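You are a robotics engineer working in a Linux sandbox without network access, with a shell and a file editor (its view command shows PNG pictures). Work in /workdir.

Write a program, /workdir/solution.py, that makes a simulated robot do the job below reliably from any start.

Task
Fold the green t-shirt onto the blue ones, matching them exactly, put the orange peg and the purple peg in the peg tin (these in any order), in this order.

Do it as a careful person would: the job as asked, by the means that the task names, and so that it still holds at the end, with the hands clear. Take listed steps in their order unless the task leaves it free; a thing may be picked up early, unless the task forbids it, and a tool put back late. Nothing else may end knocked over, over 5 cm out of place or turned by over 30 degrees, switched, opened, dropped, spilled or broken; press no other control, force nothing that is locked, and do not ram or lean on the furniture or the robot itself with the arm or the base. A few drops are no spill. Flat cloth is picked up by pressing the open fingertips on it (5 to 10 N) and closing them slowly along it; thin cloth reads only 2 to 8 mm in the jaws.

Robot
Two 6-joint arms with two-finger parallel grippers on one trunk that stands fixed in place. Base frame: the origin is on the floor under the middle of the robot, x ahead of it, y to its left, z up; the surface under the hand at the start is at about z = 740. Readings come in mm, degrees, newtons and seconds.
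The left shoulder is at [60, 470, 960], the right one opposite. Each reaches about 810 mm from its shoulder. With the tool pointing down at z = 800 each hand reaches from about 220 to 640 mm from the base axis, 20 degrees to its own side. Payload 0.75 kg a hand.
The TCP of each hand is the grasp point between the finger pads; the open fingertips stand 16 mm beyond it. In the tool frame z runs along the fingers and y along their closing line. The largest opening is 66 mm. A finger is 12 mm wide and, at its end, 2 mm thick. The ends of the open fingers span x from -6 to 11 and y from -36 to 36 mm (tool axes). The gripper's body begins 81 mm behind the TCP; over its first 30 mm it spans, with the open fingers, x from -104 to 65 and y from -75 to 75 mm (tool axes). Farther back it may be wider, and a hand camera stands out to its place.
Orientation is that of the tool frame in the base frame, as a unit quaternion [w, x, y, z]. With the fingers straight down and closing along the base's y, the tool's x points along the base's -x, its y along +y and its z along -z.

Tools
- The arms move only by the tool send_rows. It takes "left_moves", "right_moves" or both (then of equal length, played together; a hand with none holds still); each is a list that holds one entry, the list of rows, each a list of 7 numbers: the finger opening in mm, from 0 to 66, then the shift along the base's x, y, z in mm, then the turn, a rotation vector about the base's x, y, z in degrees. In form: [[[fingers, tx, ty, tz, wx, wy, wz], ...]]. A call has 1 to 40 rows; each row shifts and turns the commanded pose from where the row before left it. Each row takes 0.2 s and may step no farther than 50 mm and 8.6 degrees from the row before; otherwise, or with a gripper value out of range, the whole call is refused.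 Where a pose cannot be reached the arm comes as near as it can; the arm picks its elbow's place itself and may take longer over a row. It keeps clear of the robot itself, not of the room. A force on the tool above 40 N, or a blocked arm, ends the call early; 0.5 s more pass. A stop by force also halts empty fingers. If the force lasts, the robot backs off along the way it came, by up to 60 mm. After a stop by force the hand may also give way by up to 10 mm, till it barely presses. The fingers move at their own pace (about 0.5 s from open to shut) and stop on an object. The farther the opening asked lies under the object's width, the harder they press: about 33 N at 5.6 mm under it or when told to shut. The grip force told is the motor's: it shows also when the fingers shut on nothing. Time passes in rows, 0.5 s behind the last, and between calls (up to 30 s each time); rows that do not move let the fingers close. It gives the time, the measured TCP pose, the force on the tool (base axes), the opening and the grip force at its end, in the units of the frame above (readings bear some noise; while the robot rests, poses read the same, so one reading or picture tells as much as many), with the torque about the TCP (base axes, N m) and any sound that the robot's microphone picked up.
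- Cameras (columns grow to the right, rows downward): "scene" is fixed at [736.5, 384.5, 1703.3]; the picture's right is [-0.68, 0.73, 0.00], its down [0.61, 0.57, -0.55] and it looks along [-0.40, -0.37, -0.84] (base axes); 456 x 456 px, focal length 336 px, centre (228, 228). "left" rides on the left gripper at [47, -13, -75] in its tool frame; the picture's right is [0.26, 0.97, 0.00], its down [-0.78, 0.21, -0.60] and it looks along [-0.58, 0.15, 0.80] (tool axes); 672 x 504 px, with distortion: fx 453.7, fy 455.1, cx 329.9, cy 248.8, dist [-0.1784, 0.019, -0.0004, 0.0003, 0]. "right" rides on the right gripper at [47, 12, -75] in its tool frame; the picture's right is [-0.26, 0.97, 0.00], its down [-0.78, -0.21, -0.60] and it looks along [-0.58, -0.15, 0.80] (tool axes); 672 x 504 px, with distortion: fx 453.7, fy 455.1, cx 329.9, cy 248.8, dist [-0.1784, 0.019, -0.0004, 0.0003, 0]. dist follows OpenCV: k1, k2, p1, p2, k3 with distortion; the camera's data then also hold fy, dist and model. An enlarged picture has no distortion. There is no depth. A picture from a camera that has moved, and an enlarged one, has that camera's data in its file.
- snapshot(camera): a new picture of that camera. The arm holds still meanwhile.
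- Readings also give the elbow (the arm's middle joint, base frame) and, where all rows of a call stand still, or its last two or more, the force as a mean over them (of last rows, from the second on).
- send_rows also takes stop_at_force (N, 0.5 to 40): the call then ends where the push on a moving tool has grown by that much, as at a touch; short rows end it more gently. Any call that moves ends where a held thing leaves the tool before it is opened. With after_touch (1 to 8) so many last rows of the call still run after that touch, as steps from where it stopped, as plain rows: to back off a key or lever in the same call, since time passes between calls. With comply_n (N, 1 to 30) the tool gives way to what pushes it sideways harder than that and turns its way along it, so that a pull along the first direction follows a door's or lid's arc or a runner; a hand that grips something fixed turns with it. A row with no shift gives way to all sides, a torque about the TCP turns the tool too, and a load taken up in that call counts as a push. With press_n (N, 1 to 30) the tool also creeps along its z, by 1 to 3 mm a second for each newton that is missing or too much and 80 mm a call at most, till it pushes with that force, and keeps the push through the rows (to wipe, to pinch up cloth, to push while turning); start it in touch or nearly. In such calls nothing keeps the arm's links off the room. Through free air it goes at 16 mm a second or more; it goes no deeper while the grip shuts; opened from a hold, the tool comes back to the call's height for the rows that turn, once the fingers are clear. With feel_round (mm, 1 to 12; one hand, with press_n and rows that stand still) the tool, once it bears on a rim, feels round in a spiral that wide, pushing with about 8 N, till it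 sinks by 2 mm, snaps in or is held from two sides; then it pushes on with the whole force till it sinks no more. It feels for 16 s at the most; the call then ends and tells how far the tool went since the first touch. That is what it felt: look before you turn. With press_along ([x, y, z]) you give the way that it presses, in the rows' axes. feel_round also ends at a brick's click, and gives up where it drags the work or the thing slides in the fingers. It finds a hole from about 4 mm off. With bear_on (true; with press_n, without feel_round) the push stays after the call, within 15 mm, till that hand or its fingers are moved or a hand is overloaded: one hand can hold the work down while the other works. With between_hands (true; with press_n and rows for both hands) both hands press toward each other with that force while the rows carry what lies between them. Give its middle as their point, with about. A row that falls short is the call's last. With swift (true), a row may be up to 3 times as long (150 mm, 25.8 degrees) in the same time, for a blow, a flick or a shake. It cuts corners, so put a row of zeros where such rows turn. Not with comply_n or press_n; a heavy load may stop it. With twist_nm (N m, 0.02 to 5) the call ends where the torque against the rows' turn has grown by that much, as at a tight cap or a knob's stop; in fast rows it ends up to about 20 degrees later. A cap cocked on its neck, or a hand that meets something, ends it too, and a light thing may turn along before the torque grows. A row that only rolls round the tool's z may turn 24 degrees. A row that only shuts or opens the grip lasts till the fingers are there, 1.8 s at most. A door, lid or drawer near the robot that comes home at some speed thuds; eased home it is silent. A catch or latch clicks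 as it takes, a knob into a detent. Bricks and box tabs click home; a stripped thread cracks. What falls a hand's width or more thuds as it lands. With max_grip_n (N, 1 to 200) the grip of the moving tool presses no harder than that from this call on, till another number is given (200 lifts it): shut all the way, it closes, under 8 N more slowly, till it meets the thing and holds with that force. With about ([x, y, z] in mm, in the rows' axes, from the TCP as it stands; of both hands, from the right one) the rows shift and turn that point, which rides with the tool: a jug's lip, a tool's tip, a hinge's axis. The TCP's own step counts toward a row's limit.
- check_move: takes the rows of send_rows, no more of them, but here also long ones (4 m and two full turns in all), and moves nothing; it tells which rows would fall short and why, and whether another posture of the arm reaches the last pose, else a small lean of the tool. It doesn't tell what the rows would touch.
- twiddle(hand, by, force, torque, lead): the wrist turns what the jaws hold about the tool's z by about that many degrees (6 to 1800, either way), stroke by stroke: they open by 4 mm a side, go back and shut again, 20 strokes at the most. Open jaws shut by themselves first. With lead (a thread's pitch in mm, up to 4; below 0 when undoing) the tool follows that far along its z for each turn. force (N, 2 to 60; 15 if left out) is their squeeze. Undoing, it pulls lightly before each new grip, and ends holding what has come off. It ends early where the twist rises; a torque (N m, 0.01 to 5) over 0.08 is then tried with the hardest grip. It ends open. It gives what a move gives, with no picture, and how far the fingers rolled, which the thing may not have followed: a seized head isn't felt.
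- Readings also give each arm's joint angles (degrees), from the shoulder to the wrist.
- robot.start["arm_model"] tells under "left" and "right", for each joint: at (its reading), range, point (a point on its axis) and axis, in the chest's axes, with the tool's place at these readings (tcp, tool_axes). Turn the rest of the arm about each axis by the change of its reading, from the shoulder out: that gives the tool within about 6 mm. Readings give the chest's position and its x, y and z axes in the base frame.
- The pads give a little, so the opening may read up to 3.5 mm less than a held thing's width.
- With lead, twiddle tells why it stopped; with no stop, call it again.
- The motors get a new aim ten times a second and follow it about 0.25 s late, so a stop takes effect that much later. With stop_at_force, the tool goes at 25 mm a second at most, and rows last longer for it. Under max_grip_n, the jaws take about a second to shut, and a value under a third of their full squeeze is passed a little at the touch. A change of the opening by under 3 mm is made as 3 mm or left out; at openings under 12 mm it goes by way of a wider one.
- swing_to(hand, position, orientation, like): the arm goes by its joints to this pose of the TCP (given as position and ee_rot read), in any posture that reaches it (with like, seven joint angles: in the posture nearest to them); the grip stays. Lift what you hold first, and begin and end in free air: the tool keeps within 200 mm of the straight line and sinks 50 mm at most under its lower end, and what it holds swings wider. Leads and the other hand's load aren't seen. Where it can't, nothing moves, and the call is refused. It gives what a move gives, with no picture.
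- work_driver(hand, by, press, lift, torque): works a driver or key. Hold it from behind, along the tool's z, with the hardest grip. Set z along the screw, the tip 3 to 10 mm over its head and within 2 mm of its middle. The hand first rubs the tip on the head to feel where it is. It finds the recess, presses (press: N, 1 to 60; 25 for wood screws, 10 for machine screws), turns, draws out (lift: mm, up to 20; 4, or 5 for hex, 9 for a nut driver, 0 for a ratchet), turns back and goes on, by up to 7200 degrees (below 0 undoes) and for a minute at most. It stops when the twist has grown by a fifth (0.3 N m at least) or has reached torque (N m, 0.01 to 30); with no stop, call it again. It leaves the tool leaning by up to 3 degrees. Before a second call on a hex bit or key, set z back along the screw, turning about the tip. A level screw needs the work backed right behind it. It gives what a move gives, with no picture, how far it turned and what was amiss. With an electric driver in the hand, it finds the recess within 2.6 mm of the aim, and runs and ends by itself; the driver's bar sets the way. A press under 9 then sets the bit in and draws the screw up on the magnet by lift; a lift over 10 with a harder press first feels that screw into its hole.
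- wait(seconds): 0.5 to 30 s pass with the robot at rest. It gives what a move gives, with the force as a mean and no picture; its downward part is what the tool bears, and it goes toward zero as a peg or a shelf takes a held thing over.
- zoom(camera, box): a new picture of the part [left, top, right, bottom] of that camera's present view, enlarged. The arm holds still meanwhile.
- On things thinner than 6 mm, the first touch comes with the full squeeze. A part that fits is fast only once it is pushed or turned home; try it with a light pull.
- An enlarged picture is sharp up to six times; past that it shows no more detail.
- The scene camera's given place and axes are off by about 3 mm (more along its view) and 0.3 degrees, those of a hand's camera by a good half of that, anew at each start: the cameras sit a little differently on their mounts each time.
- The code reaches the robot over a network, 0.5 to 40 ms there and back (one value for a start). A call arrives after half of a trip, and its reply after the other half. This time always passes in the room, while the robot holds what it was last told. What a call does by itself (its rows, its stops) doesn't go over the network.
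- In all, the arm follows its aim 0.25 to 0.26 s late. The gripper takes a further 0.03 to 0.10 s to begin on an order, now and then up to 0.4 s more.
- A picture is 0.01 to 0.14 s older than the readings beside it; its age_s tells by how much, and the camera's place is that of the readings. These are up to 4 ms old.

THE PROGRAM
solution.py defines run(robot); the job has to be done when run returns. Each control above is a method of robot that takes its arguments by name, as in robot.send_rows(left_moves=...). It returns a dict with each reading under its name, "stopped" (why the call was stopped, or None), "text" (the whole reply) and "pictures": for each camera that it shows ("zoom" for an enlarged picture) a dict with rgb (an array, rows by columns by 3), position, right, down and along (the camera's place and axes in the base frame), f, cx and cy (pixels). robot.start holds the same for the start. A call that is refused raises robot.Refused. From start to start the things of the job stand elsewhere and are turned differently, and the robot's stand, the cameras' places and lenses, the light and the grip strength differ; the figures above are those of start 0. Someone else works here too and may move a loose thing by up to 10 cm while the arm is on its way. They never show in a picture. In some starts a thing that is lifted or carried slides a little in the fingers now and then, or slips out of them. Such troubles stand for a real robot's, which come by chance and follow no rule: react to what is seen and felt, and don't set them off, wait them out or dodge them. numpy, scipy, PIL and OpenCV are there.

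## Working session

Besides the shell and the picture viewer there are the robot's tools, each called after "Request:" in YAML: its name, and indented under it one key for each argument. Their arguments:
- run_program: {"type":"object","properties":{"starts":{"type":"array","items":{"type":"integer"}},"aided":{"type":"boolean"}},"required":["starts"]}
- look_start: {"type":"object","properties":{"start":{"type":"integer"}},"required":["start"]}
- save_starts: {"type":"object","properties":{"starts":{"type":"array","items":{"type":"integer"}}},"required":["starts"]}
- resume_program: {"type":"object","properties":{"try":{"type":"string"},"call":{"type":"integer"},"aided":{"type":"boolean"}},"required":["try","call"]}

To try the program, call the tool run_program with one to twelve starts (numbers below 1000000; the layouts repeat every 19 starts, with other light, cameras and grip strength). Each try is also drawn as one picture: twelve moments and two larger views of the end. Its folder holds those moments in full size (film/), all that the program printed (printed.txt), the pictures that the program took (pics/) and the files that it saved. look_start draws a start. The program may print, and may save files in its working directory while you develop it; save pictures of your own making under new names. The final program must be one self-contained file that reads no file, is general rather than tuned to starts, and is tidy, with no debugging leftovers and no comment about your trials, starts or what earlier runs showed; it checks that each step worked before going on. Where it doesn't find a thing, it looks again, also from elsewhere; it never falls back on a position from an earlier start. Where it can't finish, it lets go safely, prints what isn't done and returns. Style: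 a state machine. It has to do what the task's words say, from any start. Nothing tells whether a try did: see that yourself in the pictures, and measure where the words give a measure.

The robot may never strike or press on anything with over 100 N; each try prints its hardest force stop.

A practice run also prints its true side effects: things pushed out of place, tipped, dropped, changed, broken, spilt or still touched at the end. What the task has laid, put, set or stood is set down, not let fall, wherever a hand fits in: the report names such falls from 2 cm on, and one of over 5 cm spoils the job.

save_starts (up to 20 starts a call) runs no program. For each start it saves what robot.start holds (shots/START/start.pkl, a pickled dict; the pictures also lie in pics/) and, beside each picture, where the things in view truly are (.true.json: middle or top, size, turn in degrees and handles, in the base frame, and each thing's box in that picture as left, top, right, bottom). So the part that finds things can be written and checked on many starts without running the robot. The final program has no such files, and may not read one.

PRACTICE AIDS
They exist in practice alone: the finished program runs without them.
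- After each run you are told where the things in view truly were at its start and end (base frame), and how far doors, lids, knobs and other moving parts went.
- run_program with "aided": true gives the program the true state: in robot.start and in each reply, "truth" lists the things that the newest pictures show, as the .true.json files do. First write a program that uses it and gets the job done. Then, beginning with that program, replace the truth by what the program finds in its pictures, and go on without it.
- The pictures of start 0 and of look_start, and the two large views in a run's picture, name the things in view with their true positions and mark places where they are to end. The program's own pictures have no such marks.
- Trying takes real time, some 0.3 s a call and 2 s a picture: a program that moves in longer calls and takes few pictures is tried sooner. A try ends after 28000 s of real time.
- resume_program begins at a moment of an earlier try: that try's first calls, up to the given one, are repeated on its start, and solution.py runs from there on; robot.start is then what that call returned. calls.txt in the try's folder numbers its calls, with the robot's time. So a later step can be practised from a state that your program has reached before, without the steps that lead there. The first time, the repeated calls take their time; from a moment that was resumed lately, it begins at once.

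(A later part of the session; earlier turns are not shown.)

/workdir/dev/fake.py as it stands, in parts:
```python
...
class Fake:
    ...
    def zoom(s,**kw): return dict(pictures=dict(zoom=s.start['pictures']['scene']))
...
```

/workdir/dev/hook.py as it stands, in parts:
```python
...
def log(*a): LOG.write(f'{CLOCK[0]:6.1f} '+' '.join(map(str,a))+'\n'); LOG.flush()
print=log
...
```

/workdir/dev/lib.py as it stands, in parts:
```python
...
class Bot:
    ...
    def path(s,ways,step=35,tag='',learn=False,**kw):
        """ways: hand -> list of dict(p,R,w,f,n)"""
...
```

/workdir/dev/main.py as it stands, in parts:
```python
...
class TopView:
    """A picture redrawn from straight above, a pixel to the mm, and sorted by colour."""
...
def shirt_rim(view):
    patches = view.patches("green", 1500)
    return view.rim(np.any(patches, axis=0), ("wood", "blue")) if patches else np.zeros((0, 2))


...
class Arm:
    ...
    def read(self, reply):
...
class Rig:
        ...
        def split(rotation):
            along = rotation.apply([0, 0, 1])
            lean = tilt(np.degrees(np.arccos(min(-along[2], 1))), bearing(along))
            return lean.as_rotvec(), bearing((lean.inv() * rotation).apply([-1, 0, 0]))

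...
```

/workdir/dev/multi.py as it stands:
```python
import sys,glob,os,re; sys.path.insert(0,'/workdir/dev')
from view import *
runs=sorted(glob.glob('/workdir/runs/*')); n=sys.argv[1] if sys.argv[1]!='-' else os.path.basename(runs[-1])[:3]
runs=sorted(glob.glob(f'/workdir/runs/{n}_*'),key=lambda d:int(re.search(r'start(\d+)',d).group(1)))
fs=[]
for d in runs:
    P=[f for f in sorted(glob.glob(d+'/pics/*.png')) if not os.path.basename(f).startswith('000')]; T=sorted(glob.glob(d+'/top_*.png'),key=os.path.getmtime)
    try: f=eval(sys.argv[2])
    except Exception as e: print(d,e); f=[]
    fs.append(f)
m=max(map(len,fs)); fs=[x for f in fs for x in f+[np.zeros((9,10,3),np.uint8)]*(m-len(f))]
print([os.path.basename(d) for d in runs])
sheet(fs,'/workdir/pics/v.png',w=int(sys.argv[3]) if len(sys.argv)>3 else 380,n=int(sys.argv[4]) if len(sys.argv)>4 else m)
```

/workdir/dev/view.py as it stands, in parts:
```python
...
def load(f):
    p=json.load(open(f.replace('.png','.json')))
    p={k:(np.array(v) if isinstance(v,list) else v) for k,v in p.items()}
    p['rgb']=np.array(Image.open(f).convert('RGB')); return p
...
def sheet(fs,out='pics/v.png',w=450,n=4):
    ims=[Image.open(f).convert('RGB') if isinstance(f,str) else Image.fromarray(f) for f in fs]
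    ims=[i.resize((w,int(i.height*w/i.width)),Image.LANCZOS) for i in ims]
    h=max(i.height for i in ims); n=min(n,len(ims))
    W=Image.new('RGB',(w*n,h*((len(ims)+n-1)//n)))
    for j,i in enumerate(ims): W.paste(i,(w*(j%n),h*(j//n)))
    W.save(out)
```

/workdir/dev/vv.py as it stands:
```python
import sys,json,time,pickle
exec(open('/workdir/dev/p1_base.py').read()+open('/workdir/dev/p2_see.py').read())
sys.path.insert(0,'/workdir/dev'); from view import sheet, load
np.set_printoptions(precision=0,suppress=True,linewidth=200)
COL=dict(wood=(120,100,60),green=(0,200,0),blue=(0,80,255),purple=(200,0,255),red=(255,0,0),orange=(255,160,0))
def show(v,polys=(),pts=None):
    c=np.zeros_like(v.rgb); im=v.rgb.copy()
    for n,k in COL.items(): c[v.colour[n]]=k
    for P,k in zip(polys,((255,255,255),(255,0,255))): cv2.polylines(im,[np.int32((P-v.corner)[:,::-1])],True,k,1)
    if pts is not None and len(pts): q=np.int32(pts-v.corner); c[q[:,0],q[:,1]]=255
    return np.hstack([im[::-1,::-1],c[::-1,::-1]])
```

Request:
run_program:
  starts: [0,1,2,8,19,21,26,31,39,45,46,50]
  aided: true

```text
start 0: the program ran to its end; ended at 124 s after 64 calls; force stops 0; side effects: none; picture: runs/017_start0/film.png
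truly, at the start (base frame, mm): green t-shirt middle [413.0, -20.0, 742.0], its own corners (two of the hem, then the upper outer ends) [[182.0, -187.0, 742.0], [182.0, 146.0, 742.0], [528.0, 232.0, 743.0], [528.0, -272.0, 743.0]], the middle of its top edge [616.0, -20.0, 742.0], 100% lying open; orange peg middle [314.0, 396.0, 748.0], turned 149.0 degrees; wash tin top [575.0, -424.0, 744.0], turned -77.0 degrees; purple peg middle [386.0, 224.0, 748.0], turned -138.0 degrees; peg tin middle [575.0, -424.0, 762.0], turned -77.0 degrees; folded blue t-shirt middle [295.0, -439.0, 771.0], turned -93.0 degrees; folded blue t-shirt middle [293.0, -439.0, 750.0], turned -96.0 degrees; potted basil middle [797.0, -710.0, 822.0], turned -90.0 degrees
truly, at the end (base frame, mm): green t-shirt middle [312.0, -427.0, 799.0], its own corners (two of the hem, then the upper outer ends) [[406.0, -407.0, 783.0], [399.0, -509.0, 782.0], [331.0, -396.0, 807.0], [327.0, -464.0, 822.0]], the middle of its top edge [383.0, -427.0, 785.0], 25% lying open; orange peg middle [314.0, 396.0, 748.0], turned 149.0 degrees; wash tin top [575.0, -424.0, 744.0], turned -77.0 degrees; purple peg middle [386.0, 224.0, 748.0], turned -138.0 degrees; folded blue t-shirt middle [295.0, -439.0, 771.0], turned -93.0 degrees; folded blue t-shirt middle [293.0, -439.0, 750.0], turned -96.0 degrees; peg tin middle [575.0, -424.0, 762.0], turned -77.0 degrees

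start 1: the program ran to its end; ended at 125 s after 64 calls; force stops 0; side effects: none; picture: runs/017_start1/film.png
truly, at the start (base frame, mm): green t-shirt middle [424.0, -20.0, 742.0], its own corners (two of the hem, then the upper outer ends) [[193.0, -187.0, 742.0], [193.0, 146.0, 742.0], [539.0, 232.0, 743.0], [538.0, -272.0, 743.0]], the middle of its top edge [627.0, -20.0, 742.0], 100% lying open; orange peg middle [334.0, 308.0, 748.0], turned -90.0 degrees; wash tin top [569.0, -369.0, 744.0], turned -101.0 degrees; purple peg middle [605.0, 288.0, 748.0], turned -101.0 degrees; folded blue t-shirt middle [307.0, -436.0, 771.0], turned -89.0 degrees; folded blue t-shirt middle [305.0, -433.0, 750.0], turned -91.0 degrees; peg tin middle [569.0, -369.0, 762.0], turned -101.0 degrees
truly, at the end (base frame, mm): green t-shirt middle [318.0, -416.0, 800.0], its own corners (two of the hem, then the upper outer ends) [[389.0, -329.0, 742.0], [371.0, -467.0, 783.0], [333.0, -371.0, 812.0], [325.0, -446.0, 802.0]], the middle of its top edge [390.0, -419.0, 783.0], 23% lying open; orange peg middle [334.0, 308.0, 748.0], turned -90.0 degrees; wash tin top [575.0, -371.0, 744.0], turned -105.0 degrees; purple peg middle [605.0, 288.0, 748.0], turned -101.0 degrees; folded blue t-shirt middle [307.0, -436.0, 771.0], turned -89.0 degrees; folded blue t-shirt middle [305.0, -433.0, 750.0], turned -91.0 degrees

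start 2: the program ran to its end; ended at 123 s after 64 calls; force stops 0; side effects: none; picture: runs/017_start2/film.png
truly, at the start (base frame, mm): green t-shirt middle [413.0, -20.0, 742.0], its own corners (two of the hem, then the upper outer ends) [[182.0, -187.0, 742.0], [182.0, 146.0, 742.0], [528.0, 232.0, 743.0], [528.0, -272.0, 743.0]], the middle of its top edge [616.0, -20.0, 742.0], 100% lying open; orange peg middle [287.0, 395.0, 748.0], turned 141.0 degrees; wash tin top [592.0, -334.0, 744.0], turned -86.0 degrees; purple peg middle [367.0, 300.0, 748.0], turned -8.0 degrees; folded blue t-shirt middle [295.0, -421.0, 771.0], turned -92.0 degrees; folded blue t-shirt middle [294.0, -421.0, 750.0], turned -95.0 degrees; peg tin middle [592.0, -334.0, 762.0], turned -86.0 degrees
truly, at the end (base frame, mm): green t-shirt middle [299.0, -404.0, 794.0], its own corners (two of the hem, then the upper outer ends) [[378.0, -298.0, 764.0], [411.0, -461.0, 742.0], [284.0, -359.0, 787.0], [317.0, -429.0, 792.0]], the middle of its top edge [400.0, -379.0, 783.0], 28% lying open; orange peg middle [287.0, 395.0, 748.0], turned 141.0 degrees; wash tin top [593.0, -333.0, 744.0], turned -87.0 degrees; purple peg middle [367.0, 300.0, 748.0], turned -8.0 degrees; folded blue t-shirt middle [295.0, -421.0, 771.0], turned -92.0 degrees; folded blue t-shirt middle [294.0, -421.0, 750.0], turned -95.0 degrees; peg tin middle [593.0, -333.0, 762.0], turned -87.0 degrees

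start 8: the program ran to its end; ended at 141 s after 74 calls; force stops 0; side effects: none; picture: runs/017_start8/film.png
truly, at the start (base frame, mm): green t-shirt middle [413.0, -20.0, 742.0], its own corners (two of the hem, then the upper outer ends) [[182.0, -187.0, 742.0], [182.0, 146.0, 742.0], [528.0, 232.0, 743.0], [528.0, -272.0, 743.0]], the middle of its top edge [616.0, -20.0, 742.0], 100% lying open; orange peg middle [311.0, 220.0, 748.0], turned 22.0 degrees; wash tin top [560.0, -358.0, 744.0], turned -89.0 degrees; purple peg middle [409.0, 325.0, 748.0], turned -80.0 degrees; folded blue t-shirt middle [304.0, -436.0, 771.0], turned -93.0 degrees; folded blue t-shirt middle [303.0, -436.0, 750.0], turned -96.0 degrees; peg tin middle [560.0, -358.0, 762.0], turned -89.0 degrees
truly, at the end (base frame, mm): green t-shirt middle [334.0, -429.0, 797.0], its own corners (two of the hem, then the upper outer ends) [[429.0, -347.0, 772.0], [411.0, -495.0, 782.0], [369.0, -401.0, 800.0], [375.0, -486.0, 802.0]], the middle of its top edge [424.0, -423.0, 789.0], 28% lying open; orange peg middle [311.0, 220.0, 748.0], turned 22.0 degrees; wash tin top [563.0, -374.0, 744.0], turned -88.0 degrees; purple peg middle [409.0, 325.0, 748.0], turned -80.0 degrees; folded blue t-shirt middle [304.0, -436.0, 771.0], turned -93.0 degrees; folded blue t-shirt middle [303.0, -436.0, 750.0], turned -96.0 degrees; peg tin middle [563.0, -374.0, 762.0], turned -88.0 degrees

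start 19: the program ran to its end; ended at 120 s after 63 calls; force stops 0; side effects: none; picture: runs/017_start19/film.png
truly, at the start (base frame, mm): green t-shirt middle [413.0, -20.0, 742.0], its own corners (two of the hem, then the upper outer ends) [[182.0, -187.0, 742.0], [182.0, 146.0, 742.0], [528.0, 232.0, 743.0], [528.0, -272.0, 743.0]], the middle of its top edge [616.0, -20.0, 742.0], 100% lying open; orange peg middle [314.0, 396.0, 748.0], turned 149.0 degrees; wash tin top [575.0, -424.0, 744.0], turned -77.0 degrees; purple peg middle [386.0, 224.0, 748.0], turned -138.0 degrees; folded blue t-shirt middle [295.0, -439.0, 771.0], turned -93.0 degrees; folded blue t-shirt middle [293.0, -439.0, 750.0], turned -96.0 degrees; peg tin middle [575.0, -424.0, 762.0], turned -77.0 degrees
truly, at the end (base frame, mm): green t-shirt middle [323.0, -430.0, 804.0], its own corners (two of the hem, then the upper outer ends) [[398.0, -364.0, 782.0], [362.0, -531.0, 783.0], [372.0, -393.0, 802.0], [371.0, -473.0, 805.0]], the middle of its top edge [409.0, -438.0, 788.0], 24% lying open; orange peg middle [314.0, 396.0, 748.0], turned 149.0 degrees; wash tin top [575.0, -424.0, 744.0], turned -77.0 degrees; purple peg middle [386.0, 224.0, 748.0], turned -138.0 degrees; folded blue t-shirt middle [295.0, -439.0, 771.0], turned -93.0 degrees; folded blue t-shirt middle [293.0, -439.0, 750.0], turned -96.0 degrees; peg tin middle [575.0, -424.0, 762.0], turned -77.0 degrees

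start 21: the program ran to its end; ended at 147 s after 81 calls; force stops 1, the hardest at 40 N; side effects: none; picture: runs/017_start21/film.png
truly, at the start (base frame, mm): green t-shirt middle [413.0, -20.0, 742.0], its own corners (two of the hem, then the upper outer ends) [[182.0, -187.0, 742.0], [182.0, 146.0, 742.0], [528.0, 232.0, 743.0], [528.0, -272.0, 743.0]], the middle of its top edge [616.0, -20.0, 742.0], 100% lying open; orange peg middle [287.0, 395.0, 748.0], turned 141.0 degrees; wash tin top [592.0, -334.0, 744.0], turned -86.0 degrees; purple peg middle [367.0, 300.0, 748.0], turned -8.0 degrees; folded blue t-shirt middle [295.0, -421.0, 771.0], turned -92.0 degrees; folded blue t-shirt middle [294.0, -421.0, 750.0], turned -95.0 degrees; peg tin middle [592.0, -334.0, 762.0], turned -86.0 degrees
truly, at the end (base frame, mm): green t-shirt middle [404.0, -399.0, 778.0], its own corners (two of the hem, then the upper outer ends) [[394.0, -422.0, 784.0], [190.0, -371.0, 791.0], [439.0, -485.0, 759.0], [451.0, -231.0, 747.0]], the middle of its top edge [494.0, -351.0, 742.0], 34% lying open; orange peg middle [287.0, 395.0, 748.0], turned 141.0 degrees; wash tin top [609.0, -335.0, 744.0], turned -94.0 degrees; purple peg middle [367.0, 300.0, 748.0], turned -8.0 degrees; folded blue t-shirt middle [295.0, -421.0, 771.0], turned -92.0 degrees; folded blue t-shirt middle [294.0, -421.0, 750.0], turned -95.0 degrees; peg tin middle [609.0, -335.0, 762.0], turned -94.0 degrees

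start 26: the program ran to its end; ended at 123 s after 63 calls; force stops 0; side effects: none; picture: runs/017_start26/film.png
truly, at the start (base frame, mm): green t-shirt middle [435.0, -7.0, 742.0], its own corners (two of the hem, then the upper outer ends) [[203.0, -172.0, 742.0], [205.0, 161.0, 742.0], [551.0, 244.0, 743.0], [549.0, -260.0, 743.0]], the middle of its top edge [638.0, -8.0, 742.0], 100% lying open; orange peg middle [250.0, 306.0, 748.0], turned -179.0 degrees; wash tin top [619.0, -385.0, 744.0], turned -119.0 degrees; purple peg middle [396.0, 241.0, 748.0], turned -29.0 degrees; folded blue t-shirt middle [299.0, -388.0, 771.0], turned -86.0 degrees; folded blue t-shirt middle [300.0, -382.0, 750.0], turned -89.0 degrees
truly, at the end (base frame, mm): green t-shirt middle [317.0, -375.0, 800.0], its own corners (two of the hem, then the upper outer ends) [[413.0, -271.0, 742.0], [390.0, -430.0, 789.0], [337.0, -319.0, 804.0], [353.0, -422.0, 807.0]], the middle of its top edge [395.0, -357.0, 783.0], 25% lying open; orange peg middle [250.0, 306.0, 748.0], turned -179.0 degrees; wash tin top [619.0, -385.0, 744.0], turned -119.0 degrees; purple peg middle [396.0, 241.0, 748.0], turned -29.0 degrees; folded blue t-shirt middle [299.0, -388.0, 771.0], turned -86.0 degrees; folded blue t-shirt middle [300.0, -382.0, 750.0], turned -89.0 degrees; peg tin middle [619.0, -385.0, 762.0], turned -119.0 degrees

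start 31: the program ran to its end; ended at 100 s after 70 calls; force stops 0; side effects: wash tee is still touched; picture: runs/017_start31/film.png
truly, at the start (base frame, mm): green t-shirt middle [413.0, -20.0, 742.0], its own corners (two of the hem, then the upper outer ends) [[182.0, -187.0, 742.0], [182.0, 146.0, 742.0], [528.0, 232.0, 743.0], [528.0, -272.0, 743.0]], the middle of its top edge [616.0, -20.0, 742.0], 100% lying open; orange peg middle [284.0, 188.0, 748.0], turned 148.0 degrees; wash tin top [559.0, -361.0, 744.0], turned -90.0 degrees; purple peg middle [538.0, 329.0, 748.0], turned 50.0 degrees; folded blue t-shirt middle [295.0, -390.0, 771.0], turned -89.0 degrees; folded blue t-shirt middle [293.0, -387.0, 750.0], turned -92.0 degrees; peg tin middle [559.0, -361.0, 762.0], turned -90.0 degrees
truly, at the end (base frame, mm): green t-shirt middle [422.0, -23.0, 748.0], its own corners (two of the hem, then the upper outer ends) [[203.0, -77.0, 747.0], [204.0, 40.0, 746.0], [529.0, -66.0, 768.0], [536.0, 1.0, 758.0]], the middle of its top edge [620.0, -23.0, 742.0], 48% lying open; orange peg middle [317.0, 237.0, 748.0], turned 147.0 degrees; wash tin top [564.0, -378.0, 744.0], turned -86.0 degrees; purple peg middle [538.0, 329.0, 748.0], turned 50.0 degrees; folded blue t-shirt middle [293.0, -387.0, 750.0], turned -92.0 degrees; folded blue t-shirt middle [295.0, -390.0, 771.0], turned -89.0 degrees; peg tin middle [564.0, -378.0, 762.0], turned -86.0 degrees

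start 39: the program ran to its end; ended at 126 s after 64 calls; force stops 0; side effects: none; picture: runs/017_start39/film.png
truly, at the start (base frame, mm): green t-shirt middle [424.0, -20.0, 742.0], its own corners (two of the hem, then the upper outer ends) [[193.0, -187.0, 742.0], [193.0, 146.0, 742.0], [539.0, 232.0, 743.0], [538.0, -272.0, 743.0]], the middle of its top edge [627.0, -20.0, 742.0], 100% lying open; orange peg middle [334.0, 308.0, 748.0], turned -90.0 degrees; wash tin top [569.0, -369.0, 744.0], turned -101.0 degrees; purple peg middle [605.0, 288.0, 748.0], turned -101.0 degrees; folded blue t-shirt middle [307.0, -436.0, 771.0], turned -89.0 degrees; folded blue t-shirt middle [305.0, -433.0, 750.0], turned -91.0 degrees; peg tin middle [569.0, -369.0, 762.0], turned -101.0 degrees
truly, at the end (base frame, mm): green t-shirt middle [335.0, -420.0, 797.0], its own corners (two of the hem, then the upper outer ends) [[416.0, -361.0, 752.0], [431.0, -490.0, 759.0], [382.0, -388.0, 804.0], [363.0, -465.0, 798.0]], the middle of its top edge [403.0, -420.0, 787.0], 26% lying open; orange peg middle [334.0, 308.0, 748.0], turned -90.0 degrees; wash tin top [573.0, -370.0, 744.0], turned -104.0 degrees; purple peg middle [605.0, 288.0, 748.0], turned -101.0 degrees; folded blue t-shirt middle [307.0, -436.0, 771.0], turned -89.0 degrees; folded blue t-shirt middle [305.0, -433.0, 750.0], turned -91.0 degrees; peg tin middle [573.0, -370.0, 762.0], turned -104.0 degrees

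start 45: the program ran to its end; ended at 126 s after 64 calls; force stops 0; side effects: none; picture: runs/017_start45/film.png
truly, at the start (base frame, mm): green t-shirt middle [435.0, -7.0, 742.0], its own corners (two of the hem, then the upper outer ends) [[203.0, -172.0, 742.0], [205.0, 161.0, 742.0], [551.0, 244.0, 743.0], [549.0, -260.0, 743.0]], the middle of its top edge [638.0, -8.0, 742.0], 100% lying open; orange peg middle [250.0, 306.0, 748.0], turned -179.0 degrees; wash tin top [619.0, -385.0, 744.0], turned -119.0 degrees; purple peg middle [396.0, 241.0, 748.0], turned -29.0 degrees; folded blue t-shirt middle [299.0, -388.0, 771.0], turned -86.0 degrees; folded blue t-shirt middle [300.0, -382.0, 750.0], turned -89.0 degrees
truly, at the end (base frame, mm): green t-shirt middle [321.0, -390.0, 800.0], its own corners (two of the hem, then the upper outer ends) [[433.0, -309.0, 771.0], [418.0, -494.0, 795.0], [356.0, -346.0, 803.0], [361.0, -414.0, 824.0]], the middle of its top edge [395.0, -385.0, 783.0], 26% lying open; orange peg middle [250.0, 306.0, 748.0], turned -179.0 degrees; wash tin top [619.0, -385.0, 744.0], turned -119.0 degrees; purple peg middle [396.0, 241.0, 748.0], turned -29.0 degrees; folded blue t-shirt middle [299.0, -388.0, 771.0], turned -86.0 degrees; folded blue t-shirt middle [300.0, -382.0, 750.0], turned -89.0 degrees; peg tin middle [619.0, -385.0, 762.0], turned -119.0 degrees

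start 46: the program ran to its end; ended at 125 s after 64 calls; force stops 0; side effects: none; picture: runs/017_start46/film.png
truly, at the start (base frame, mm): green t-shirt middle [413.0, -20.0, 742.0], its own corners (two of the hem, then the upper outer ends) [[182.0, -187.0, 742.0], [182.0, 146.0, 742.0], [528.0, 232.0, 743.0], [528.0, -272.0, 743.0]], the middle of its top edge [616.0, -20.0, 742.0], 100% lying open; orange peg middle [311.0, 220.0, 748.0], turned 22.0 degrees; wash tin top [560.0, -358.0, 744.0], turned -89.0 degrees; purple peg middle [409.0, 325.0, 748.0], turned -80.0 degrees; folded blue t-shirt middle [304.0, -436.0, 771.0], turned -93.0 degrees; folded blue t-shirt middle [303.0, -436.0, 750.0], turned -96.0 degrees; peg tin middle [560.0, -358.0, 762.0], turned -89.0 degrees
truly, at the end (base frame, mm): green t-shirt middle [340.0, -437.0, 801.0], its own corners (two of the hem, then the upper outer ends) [[437.0, -383.0, 757.0], [421.0, -530.0, 767.0], [380.0, -404.0, 797.0], [377.0, -485.0, 804.0]], the middle of its top edge [397.0, -444.0, 783.0], 26% lying open; orange peg middle [311.0, 220.0, 748.0], turned 22.0 degrees; wash tin top [574.0, -359.0, 744.0], turned -97.0 degrees; purple peg middle [409.0, 325.0, 748.0], turned -80.0 degrees; folded blue t-shirt middle [304.0, -436.0, 771.0], turned -93.0 degrees; folded blue t-shirt middle [303.0, -436.0, 750.0], turned -96.0 degrees; peg tin middle [574.0, -359.0, 762.0], turned -97.0 degrees

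start 50: the program ran to its end; ended at 177 s after 102 calls; force stops 0; side effects: none; picture: runs/017_start50/film.png
truly, at the start (base frame, mm): green t-shirt middle [413.0, -20.0, 742.0], its own corners (two of the hem, then the upper outer ends) [[182.0, -187.0, 742.0], [182.0, 146.0, 742.0], [528.0, 232.0, 743.0], [528.0, -272.0, 743.0]], the middle of its top edge [616.0, -20.0, 742.0], 100% lying open; orange peg middle [284.0, 188.0, 748.0], turned 148.0 degrees; purple peg middle [538.0, 329.0, 748.0], turned 50.0 degrees; folded blue t-shirt middle [295.0, -390.0, 771.0], turned -89.0 degrees; folded blue t-shirt middle [293.0, -387.0, 750.0], turned -92.0 degrees; peg tin middle [559.0, -361.0, 762.0], turned -90.0 degrees
truly, at the end (base frame, mm): green t-shirt middle [314.0, -382.0, 802.0], its own corners (two of the hem, then the upper outer ends) [[386.0, -293.0, 793.0], [384.0, -460.0, 787.0], [363.0, -351.0, 793.0], [368.0, -417.0, 793.0]], the middle of its top edge [411.0, -365.0, 777.0], 26% lying open; orange peg middle [319.0, 237.0, 748.0], turned 148.0 degrees; wash tin top [563.0, -377.0, 744.0], turned -86.0 degrees; folded blue t-shirt middle [295.0, -390.0, 771.0], turned -89.0 degrees; folded blue t-shirt middle [293.0, -387.0, 750.0], turned -92.0 degrees; peg tin middle [563.0, -377.0, 762.0], turned -86.0 degrees
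```

```bash
cd /workdir; python3 dev/multi.py 017 '[t for t in T if re.search("packet|grabbed|lifted|over|laid|end",t)][:6]' 200 6; grep -h END runs/017_start{0,1,2,8,19,21,26,39,45,46,50}/log.txt | cut -c9-
```

```text
['017_start0', '017_start1', '017_start2', '017_start8', '017_start19', '017_start21', '017_start26', '017_start31', '017_start39', '017_start45', '017_start46', '017_start50']
  END centre on pile [28. 24.] yaw -5.6 extent [-87. -93.] [139. 147.] L 226
  END centre on pile [10. 26.] yaw -3.1 extent [-97. -66.] [127. 112.] L 225
  END centre on pile [20. 37.] yaw 20.9 extent [ -88. -114.] [152. 197.] L 231
  END centre on pile [31. 23.] yaw 8.2 extent [ -88. -107.] [145. 156.] L 232
  END centre on pile [31. 12.] yaw -0.2 extent [-86. -94.] [143. 110.] L 220
  END centre on pile [44.  1.] yaw 5.8 extent [-106.  -78.] [187. 198.] L 280
  END centre on pile [22.  6.] yaw -12.2 extent [-88. -83.] [139. 108.] L 239
  END centre on pile [28. 25.] yaw -4.3 extent [-89. -90.] [144. 142.] L 222
  END centre on pile [ 23. -13.] yaw -10.2 extent [ -95. -119.] [148.  84.] L 226
  END centre on pile [36. -8.] yaw -2.7 extent [ -83. -109.] [148.  95.] L 225
  END centre on pile [32. 12.] yaw 16.4 extent [ -85. -121.] [168. 133.] L 238
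```

View /workdir/pics/v.png

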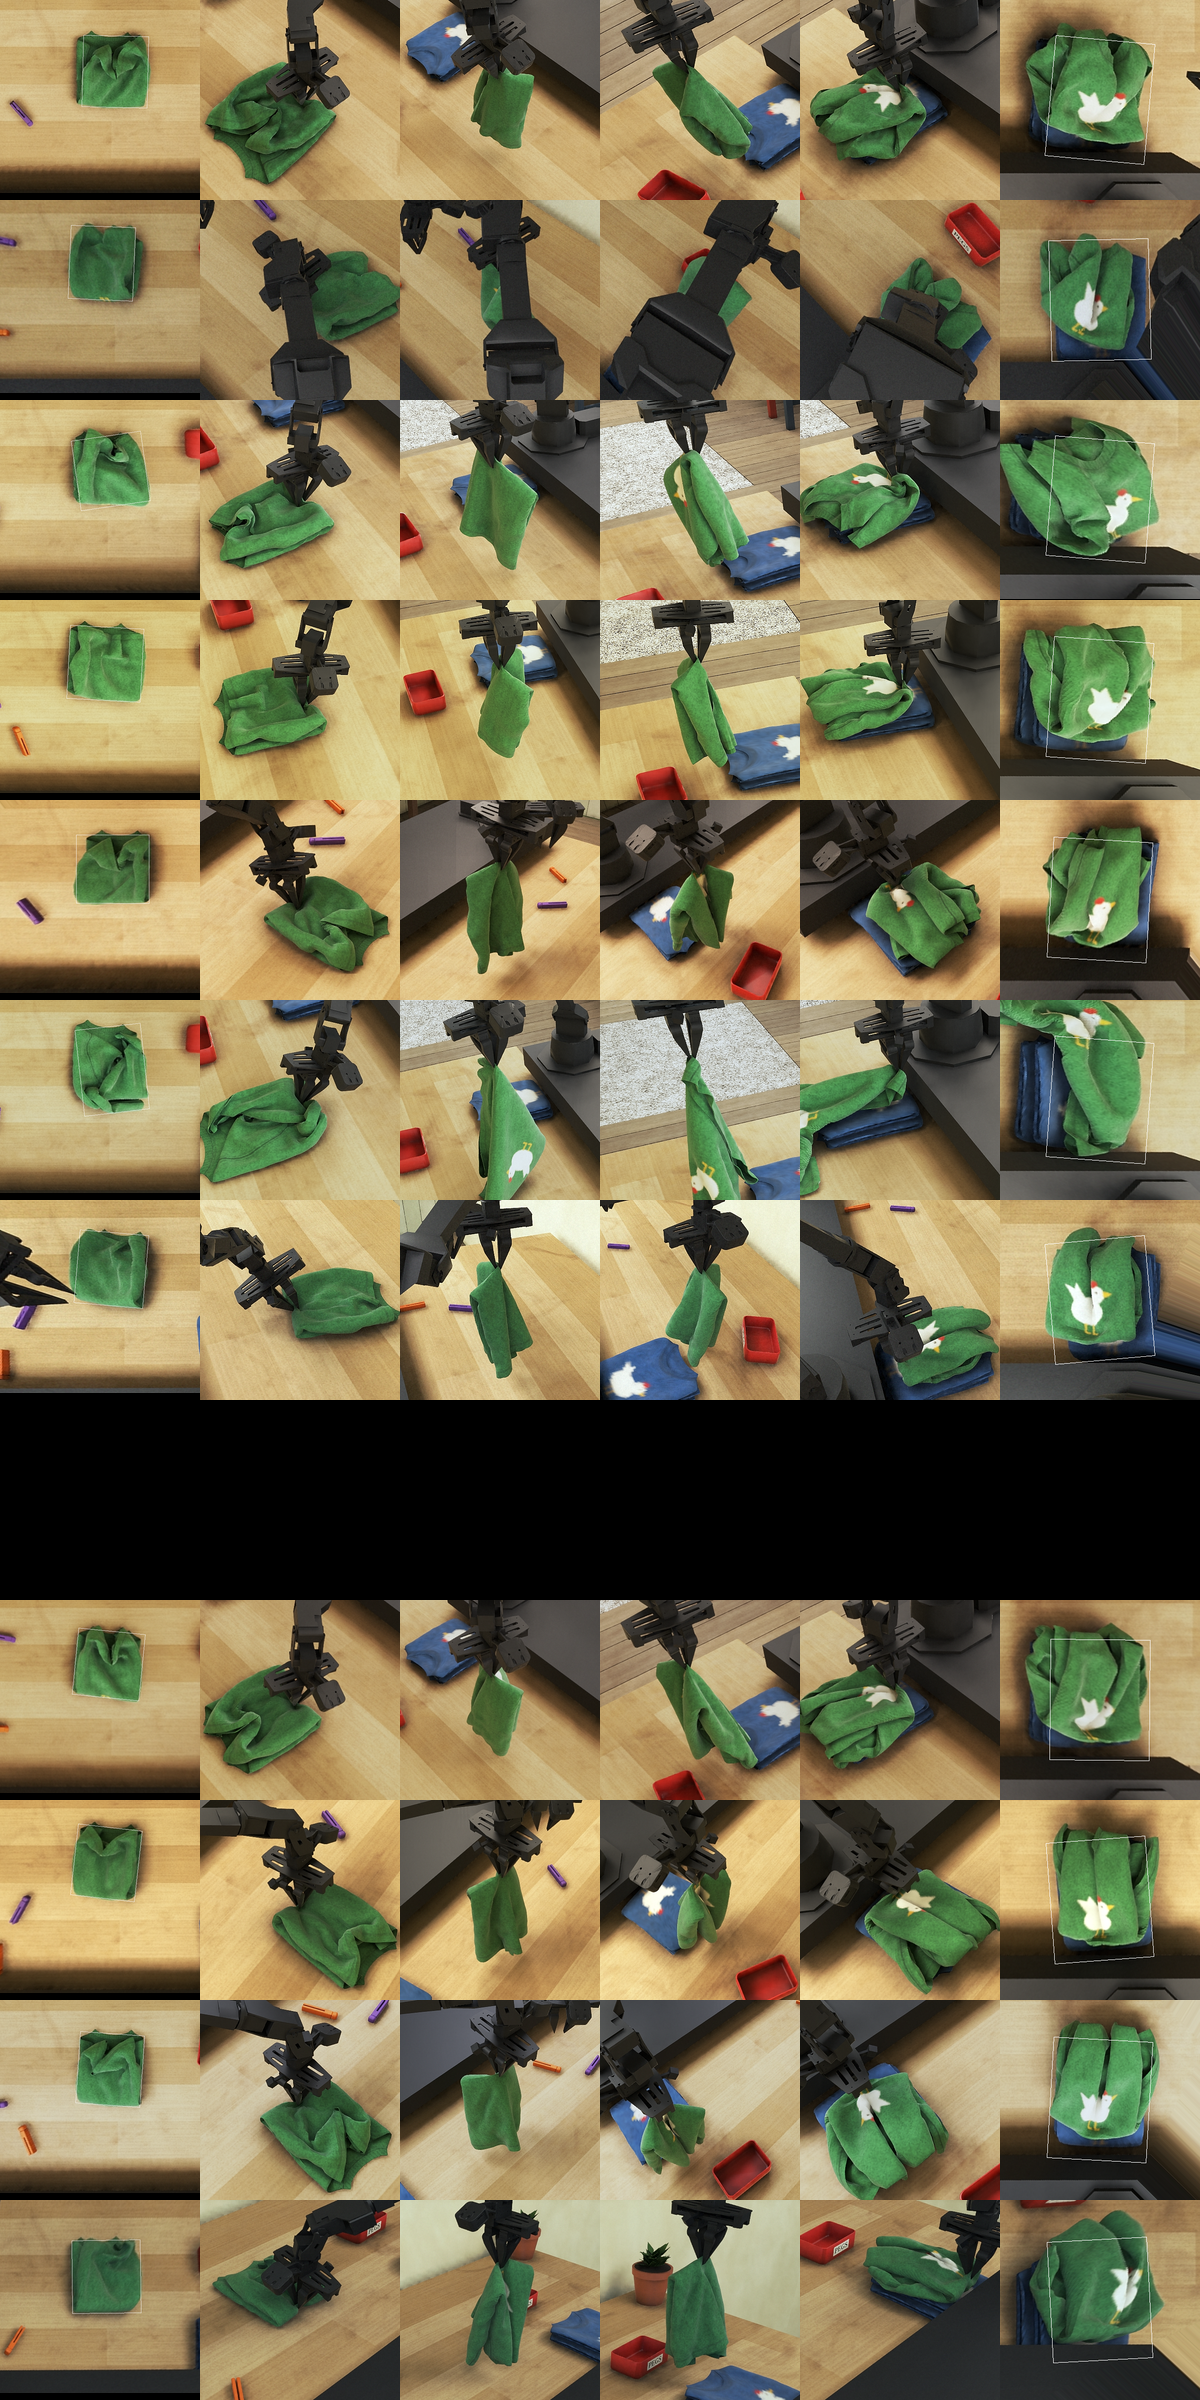

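```bash
cd /workdir
for k in 21 31; do echo == $k; grep -A34 'STATE FOLD_HEM' runs/017_start$k/log.txt | grep -E 'pinch<fold|shift|STOP|fold_hem<|Trouble' | grep -v aim_at | grep -v hover | grep -v touch_down| cut -c1-150 | head -14; done; grep -h 'SEE strip' runs/017_*/log.txt | cut -c9-150; grep -h -A1 'SEE blue scene' runs/017_*/log.txt | grep SEE | cut -c9-; grep -h -A3 'SEE blue scene' runs/017_*/log.txt | grep shift | cut -c9-
```

```text
== 21
  61.5 SEE shift [-0. 13.  0.]
  66.1   pinch<fold_hem r tip=[294. -60. 746.] e=[7. 6. 3.] Fz=8 w=4.4 press 
  68.4   fold_hem<run r tip=[290. -67. 751.] e=[ 3.  2. -1.] Fz=3 w=4.2 
  72.5 SEE shift None
  76.9   pinch<fold_hem l tip=[298.  88. 741.] e=[ 3. -2.  3.] Fz=8 w=0.0 press 
  78.2   pinch<fold_hem l tip=[299.  86. 794.] e=[ 4. -5.  4.] Fz=-3 w=25.1 
  80.0 SEE shift None
  83.6   pinch<fold_hem l tip=[298. 118. 742.] e=[0. 0. 0.] Fz=5 w=39.4 press STOP stopped in row 2 (left hand): the force on the tool passed its limi
  85.8   fold_hem<run l tip=[289.  92. 746.] e=[-6.  6. -6.] Fz=2 w=0.0 
  93.5   fold_hem<run r tip=[584. -84. 773.] e=[ 6. -1. -2.] Fz=2 w=4.2 
  93.5   fold_hem<run l tip=[585.  73. 766.] e=[-2.  1. -9.] Fz=4 w=0.0 
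  96.1   fold_hem<run r tip=[ 576. -165.  857.] e=[ 2. -2. -8.] Fz=-1 w=24.2 
  96.1   fold_hem<run l tip=[587. 153. 849.] e=[ -3.   1. -16.] Fz=-1 w=24.0 
 110.5 SEE shift [-4.  4.  0.]
== 31
  68.0 SEE shift [-0. -4.  0.]
  72.6   pinch<fold_hem r tip=[273. -70. 746.] e=[7. 7. 3.] Fz=9 w=8.3 press 
  74.8   fold_hem<run r tip=[271. -80. 748.] e=[ 4. -1. -4.] Fz=3 w=4.3 
  79.0 SEE shift None
  83.4   pinch<fold_hem l tip=[273.  58. 740.] e=[ 4. -6.  3.] Fz=8 w=0.0 press 
  85.0   pinch<fold_hem l tip=[273.  58. 792.] e=[ 3. -7.  2.] Fz=-2 w=24.8 
  86.8 SEE shift None
  91.2   pinch<fold_hem l tip=[271.  52. 740.] e=[ 2. -4.  2.] Fz=6 w=0.0 press 
  92.5   pinch<fold_hem l tip=[271.  51. 790.] e=[ 2. -6.  0.] Fz=-3 w=24.8 
  94.4 SEE shift None
  98.8   pinch<fold_hem l tip=[271.  51. 740.] e=[ 2. -6.  3.] Fz=8 w=0.0 press 
 100.1   pinch<fold_hem l tip=[270.  51. 792.] e=[ 0. -6.  2.] Fz=-3 w=24.8 
EE strip (186,1,-5.3) [  0. 115. 427.  96.] share 0.99 | true hem [190, -100, 747] [203, 56, 753] neck [615, -46, 742] top 768
EE strip (204,-10,-2.1) [  0.  94. 425. 102.] share 1.00 | true hem [214, -95, 747] [218, 65, 748] neck [636, -32, 742] top 767
EE strip (190,-29,-3.3) [  0. 101. 428.  93.] share 0.95 | true hem [191, -101, 747] [202, 52, 751] neck [614, -45, 742] top 767
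EE strip (192,-24,0.8) [  0.  97. 429.  92.] share 0.93 | true hem [200, -103, 746] [206, 54, 755] neck [620, -24, 742] top 769
EE strip (221,9,-2.8) [  0. 123. 427.  96.] share 1.00 | true hem [228, -85, 747] [242, 67, 753] neck [654, -16, 742] top 769
EE strip (203,-9,-4.9) [  0. 105. 433.  80.] share 1.00 | true hem [216, -87, 747] [226, 73, 747] neck [644, -36, 742] top 767
EE strip (189,-2,-1.3) [  0. 103. 428.  95.] share 0.98 | true hem [200, -83, 746] [204, 44, 746] neck [621, -24, 742] top 768
EE strip (209,-8,-1.7) [  0. 104. 429.  91.] share 0.98 | true hem [210, -83, 747] [214, 56, 748] neck [633, -24, 742] top 767
EE strip (210,-6,-2.2) [  0.  80. 427.  96.] share 0.95 | true hem [215, -67, 747] [219, 40, 747] neck [639, -15, 742] top 769
EE strip (190,-23,-1.7) [  0.  86. 424. 103.] share 0.96 | true hem [202, -99, 748] [207, 45, 746] neck [621, -33, 742] top 767
EE strip (179,-22,1.2) [  0.  90. 430.  89.] share 1.00 | true hem [199, -85, 747] [204, 38, 746] neck [621, -24, 742] top 768
EE strip (211,11,-4.2) [  0. 109. 426.  99.] share 1.00 | true hem [221, -65, 747] [229, 77, 747] neck [644, -26, 742] top 767
EE blue scene (294,-434,-5.1) | true [295.0, -439.0, 771.0] -93.0
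EE blue scene (309,-426,1.5) | true [307.0, -436.0, 771.0] -89.0
EE blue scene (299,-438,-3.3) | true [295.0, -439.0, 771.0] -93.0
EE blue scene (289,-418,-4.6) | true [295.0, -421.0, 771.0] -92.0
EE blue scene (289,-418,-4.2) | true [295.0, -421.0, 771.0] -92.0
EE blue scene (294,-392,4.9) | true [299.0, -388.0, 771.0] -86.0
EE blue scene (310,-433,-0.6) | true [307.0, -436.0, 771.0] -89.0
EE blue scene (302,-390,4.2) | true [299.0, -388.0, 771.0] -86.0
EE blue scene (301,-432,-3.2) | true [304.0, -436.0, 771.0] -93.0
EE blue scene (289,-381,3.0) | true [295.0, -390.0, 771.0] -89.0
EE blue scene (298,-434,-4.1) | true [304.0, -436.0, 771.0] -93.0
EE shift [ 3. -4.  0.]
EE shift [-5.  7.  0.]
EE shift [ 3. -1.  0.]
EE shift [-5.  6.  0.]
EE shift [-4.  4.  0.]
EE shift [-7. 10.  0.]
EE shift [ 3. 14.  0.]
EE shift [-10.   4.   0.]
EE shift [ 3. -4.  0.]
EE shift [-6. -3.  0.]
EE shift [ 7. -2.  0.]
```

```bash
cd /workdir && python3 - <<'E'
import sys,glob; sys.path.insert(0,'dev')
from view import *
T=[]
for k in (21,31,0):
    t=sorted(glob.glob(f'runs/017_start{k}/top_*')); i=[j for j,f in enumerate(t) if 'strip' in f][0]; T+=t[i:i+4]
sheet(T,'pics/v.png',w=330,n=4)
E
```

```text
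(no output)
```

View /workdir/pics/v.png

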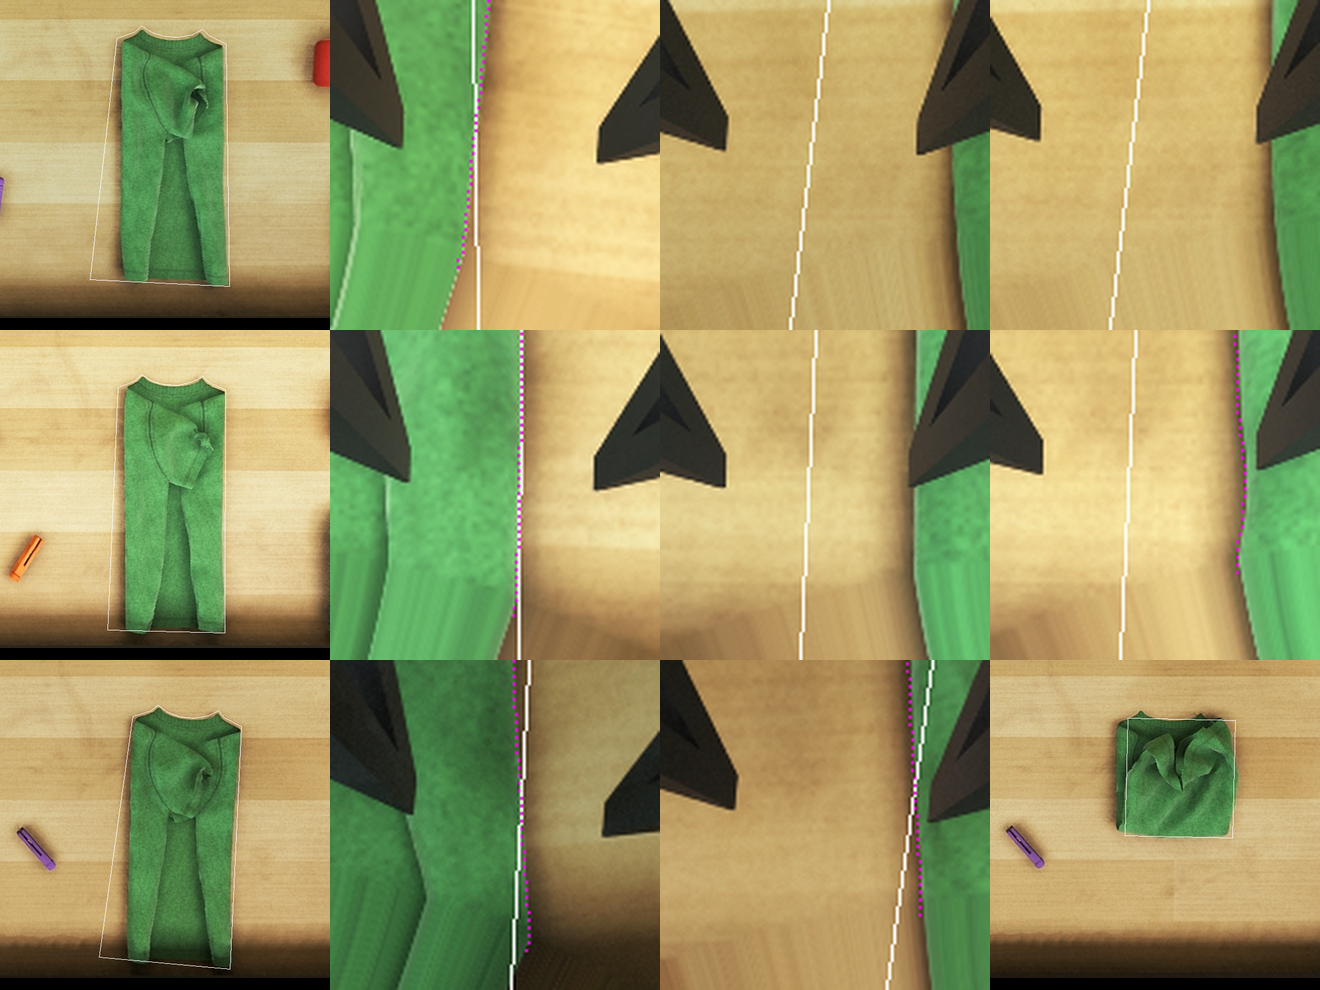

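```bash
cd /workdir && cat > /tmp/m.py <<'E'
import glob,re
exec(open('/workdir/dev/vv.py').read())
def pic(f):
    p={a:np.array(b) for a,b in json.load(open(f[:-4]+'.json')).items() if a!='model'}; p['rgb']=cv2.imread(f)[...,::-1].copy(); return p
def zooms(run): return sorted(glob.glob(f'/workdir/runs/{run}/pics/*zoom.png'))
def zoom_of(run,name):
    L=open(f'/workdir/runs/{run}/log.txt').read().split('\n'); Z=zooms(run); i=0
    for l in L:
        if 'NOTE' in l or ('SEE' in l and 'shift' not in l and ' hand ' not in l):
            if name in l: return Z[i]
            i+=1
if __name__=='__main__':
    out=[]
    for k in (21,0):
        v=TopView(pic(zoom_of(f'017_start{k}','SEE strip')),(160,720,-200,200),9); out.append(show(v,pts=shirt_rim(v)))
        print(v.rgb[200,270:310:3].tolist())
    sheet(out,'/workdir/pics/v.png',w=700,n=2)
E
python3 /tmp/m.py
```

```text
[[73, 138, 77], [70, 129, 72], [83, 119, 69], [125, 119, 76], [148, 121, 78], [164, 138, 89], [177, 151, 99], [188, 165, 110], [195, 174, 117], [198, 178, 122], [199, 181, 124], [200, 182, 126], [205, 186, 132], [202, 185, 131]]
[[130, 96, 61], [148, 111, 70], [163, 125, 79], [176, 139, 88], [180, 146, 91], [188, 154, 98], [194, 159, 101], [196, 162, 103], [197, 163, 104], [197, 162, 103], [192, 156, 97], [199, 165, 105], [191, 158, 97], [192, 160, 100]]
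```

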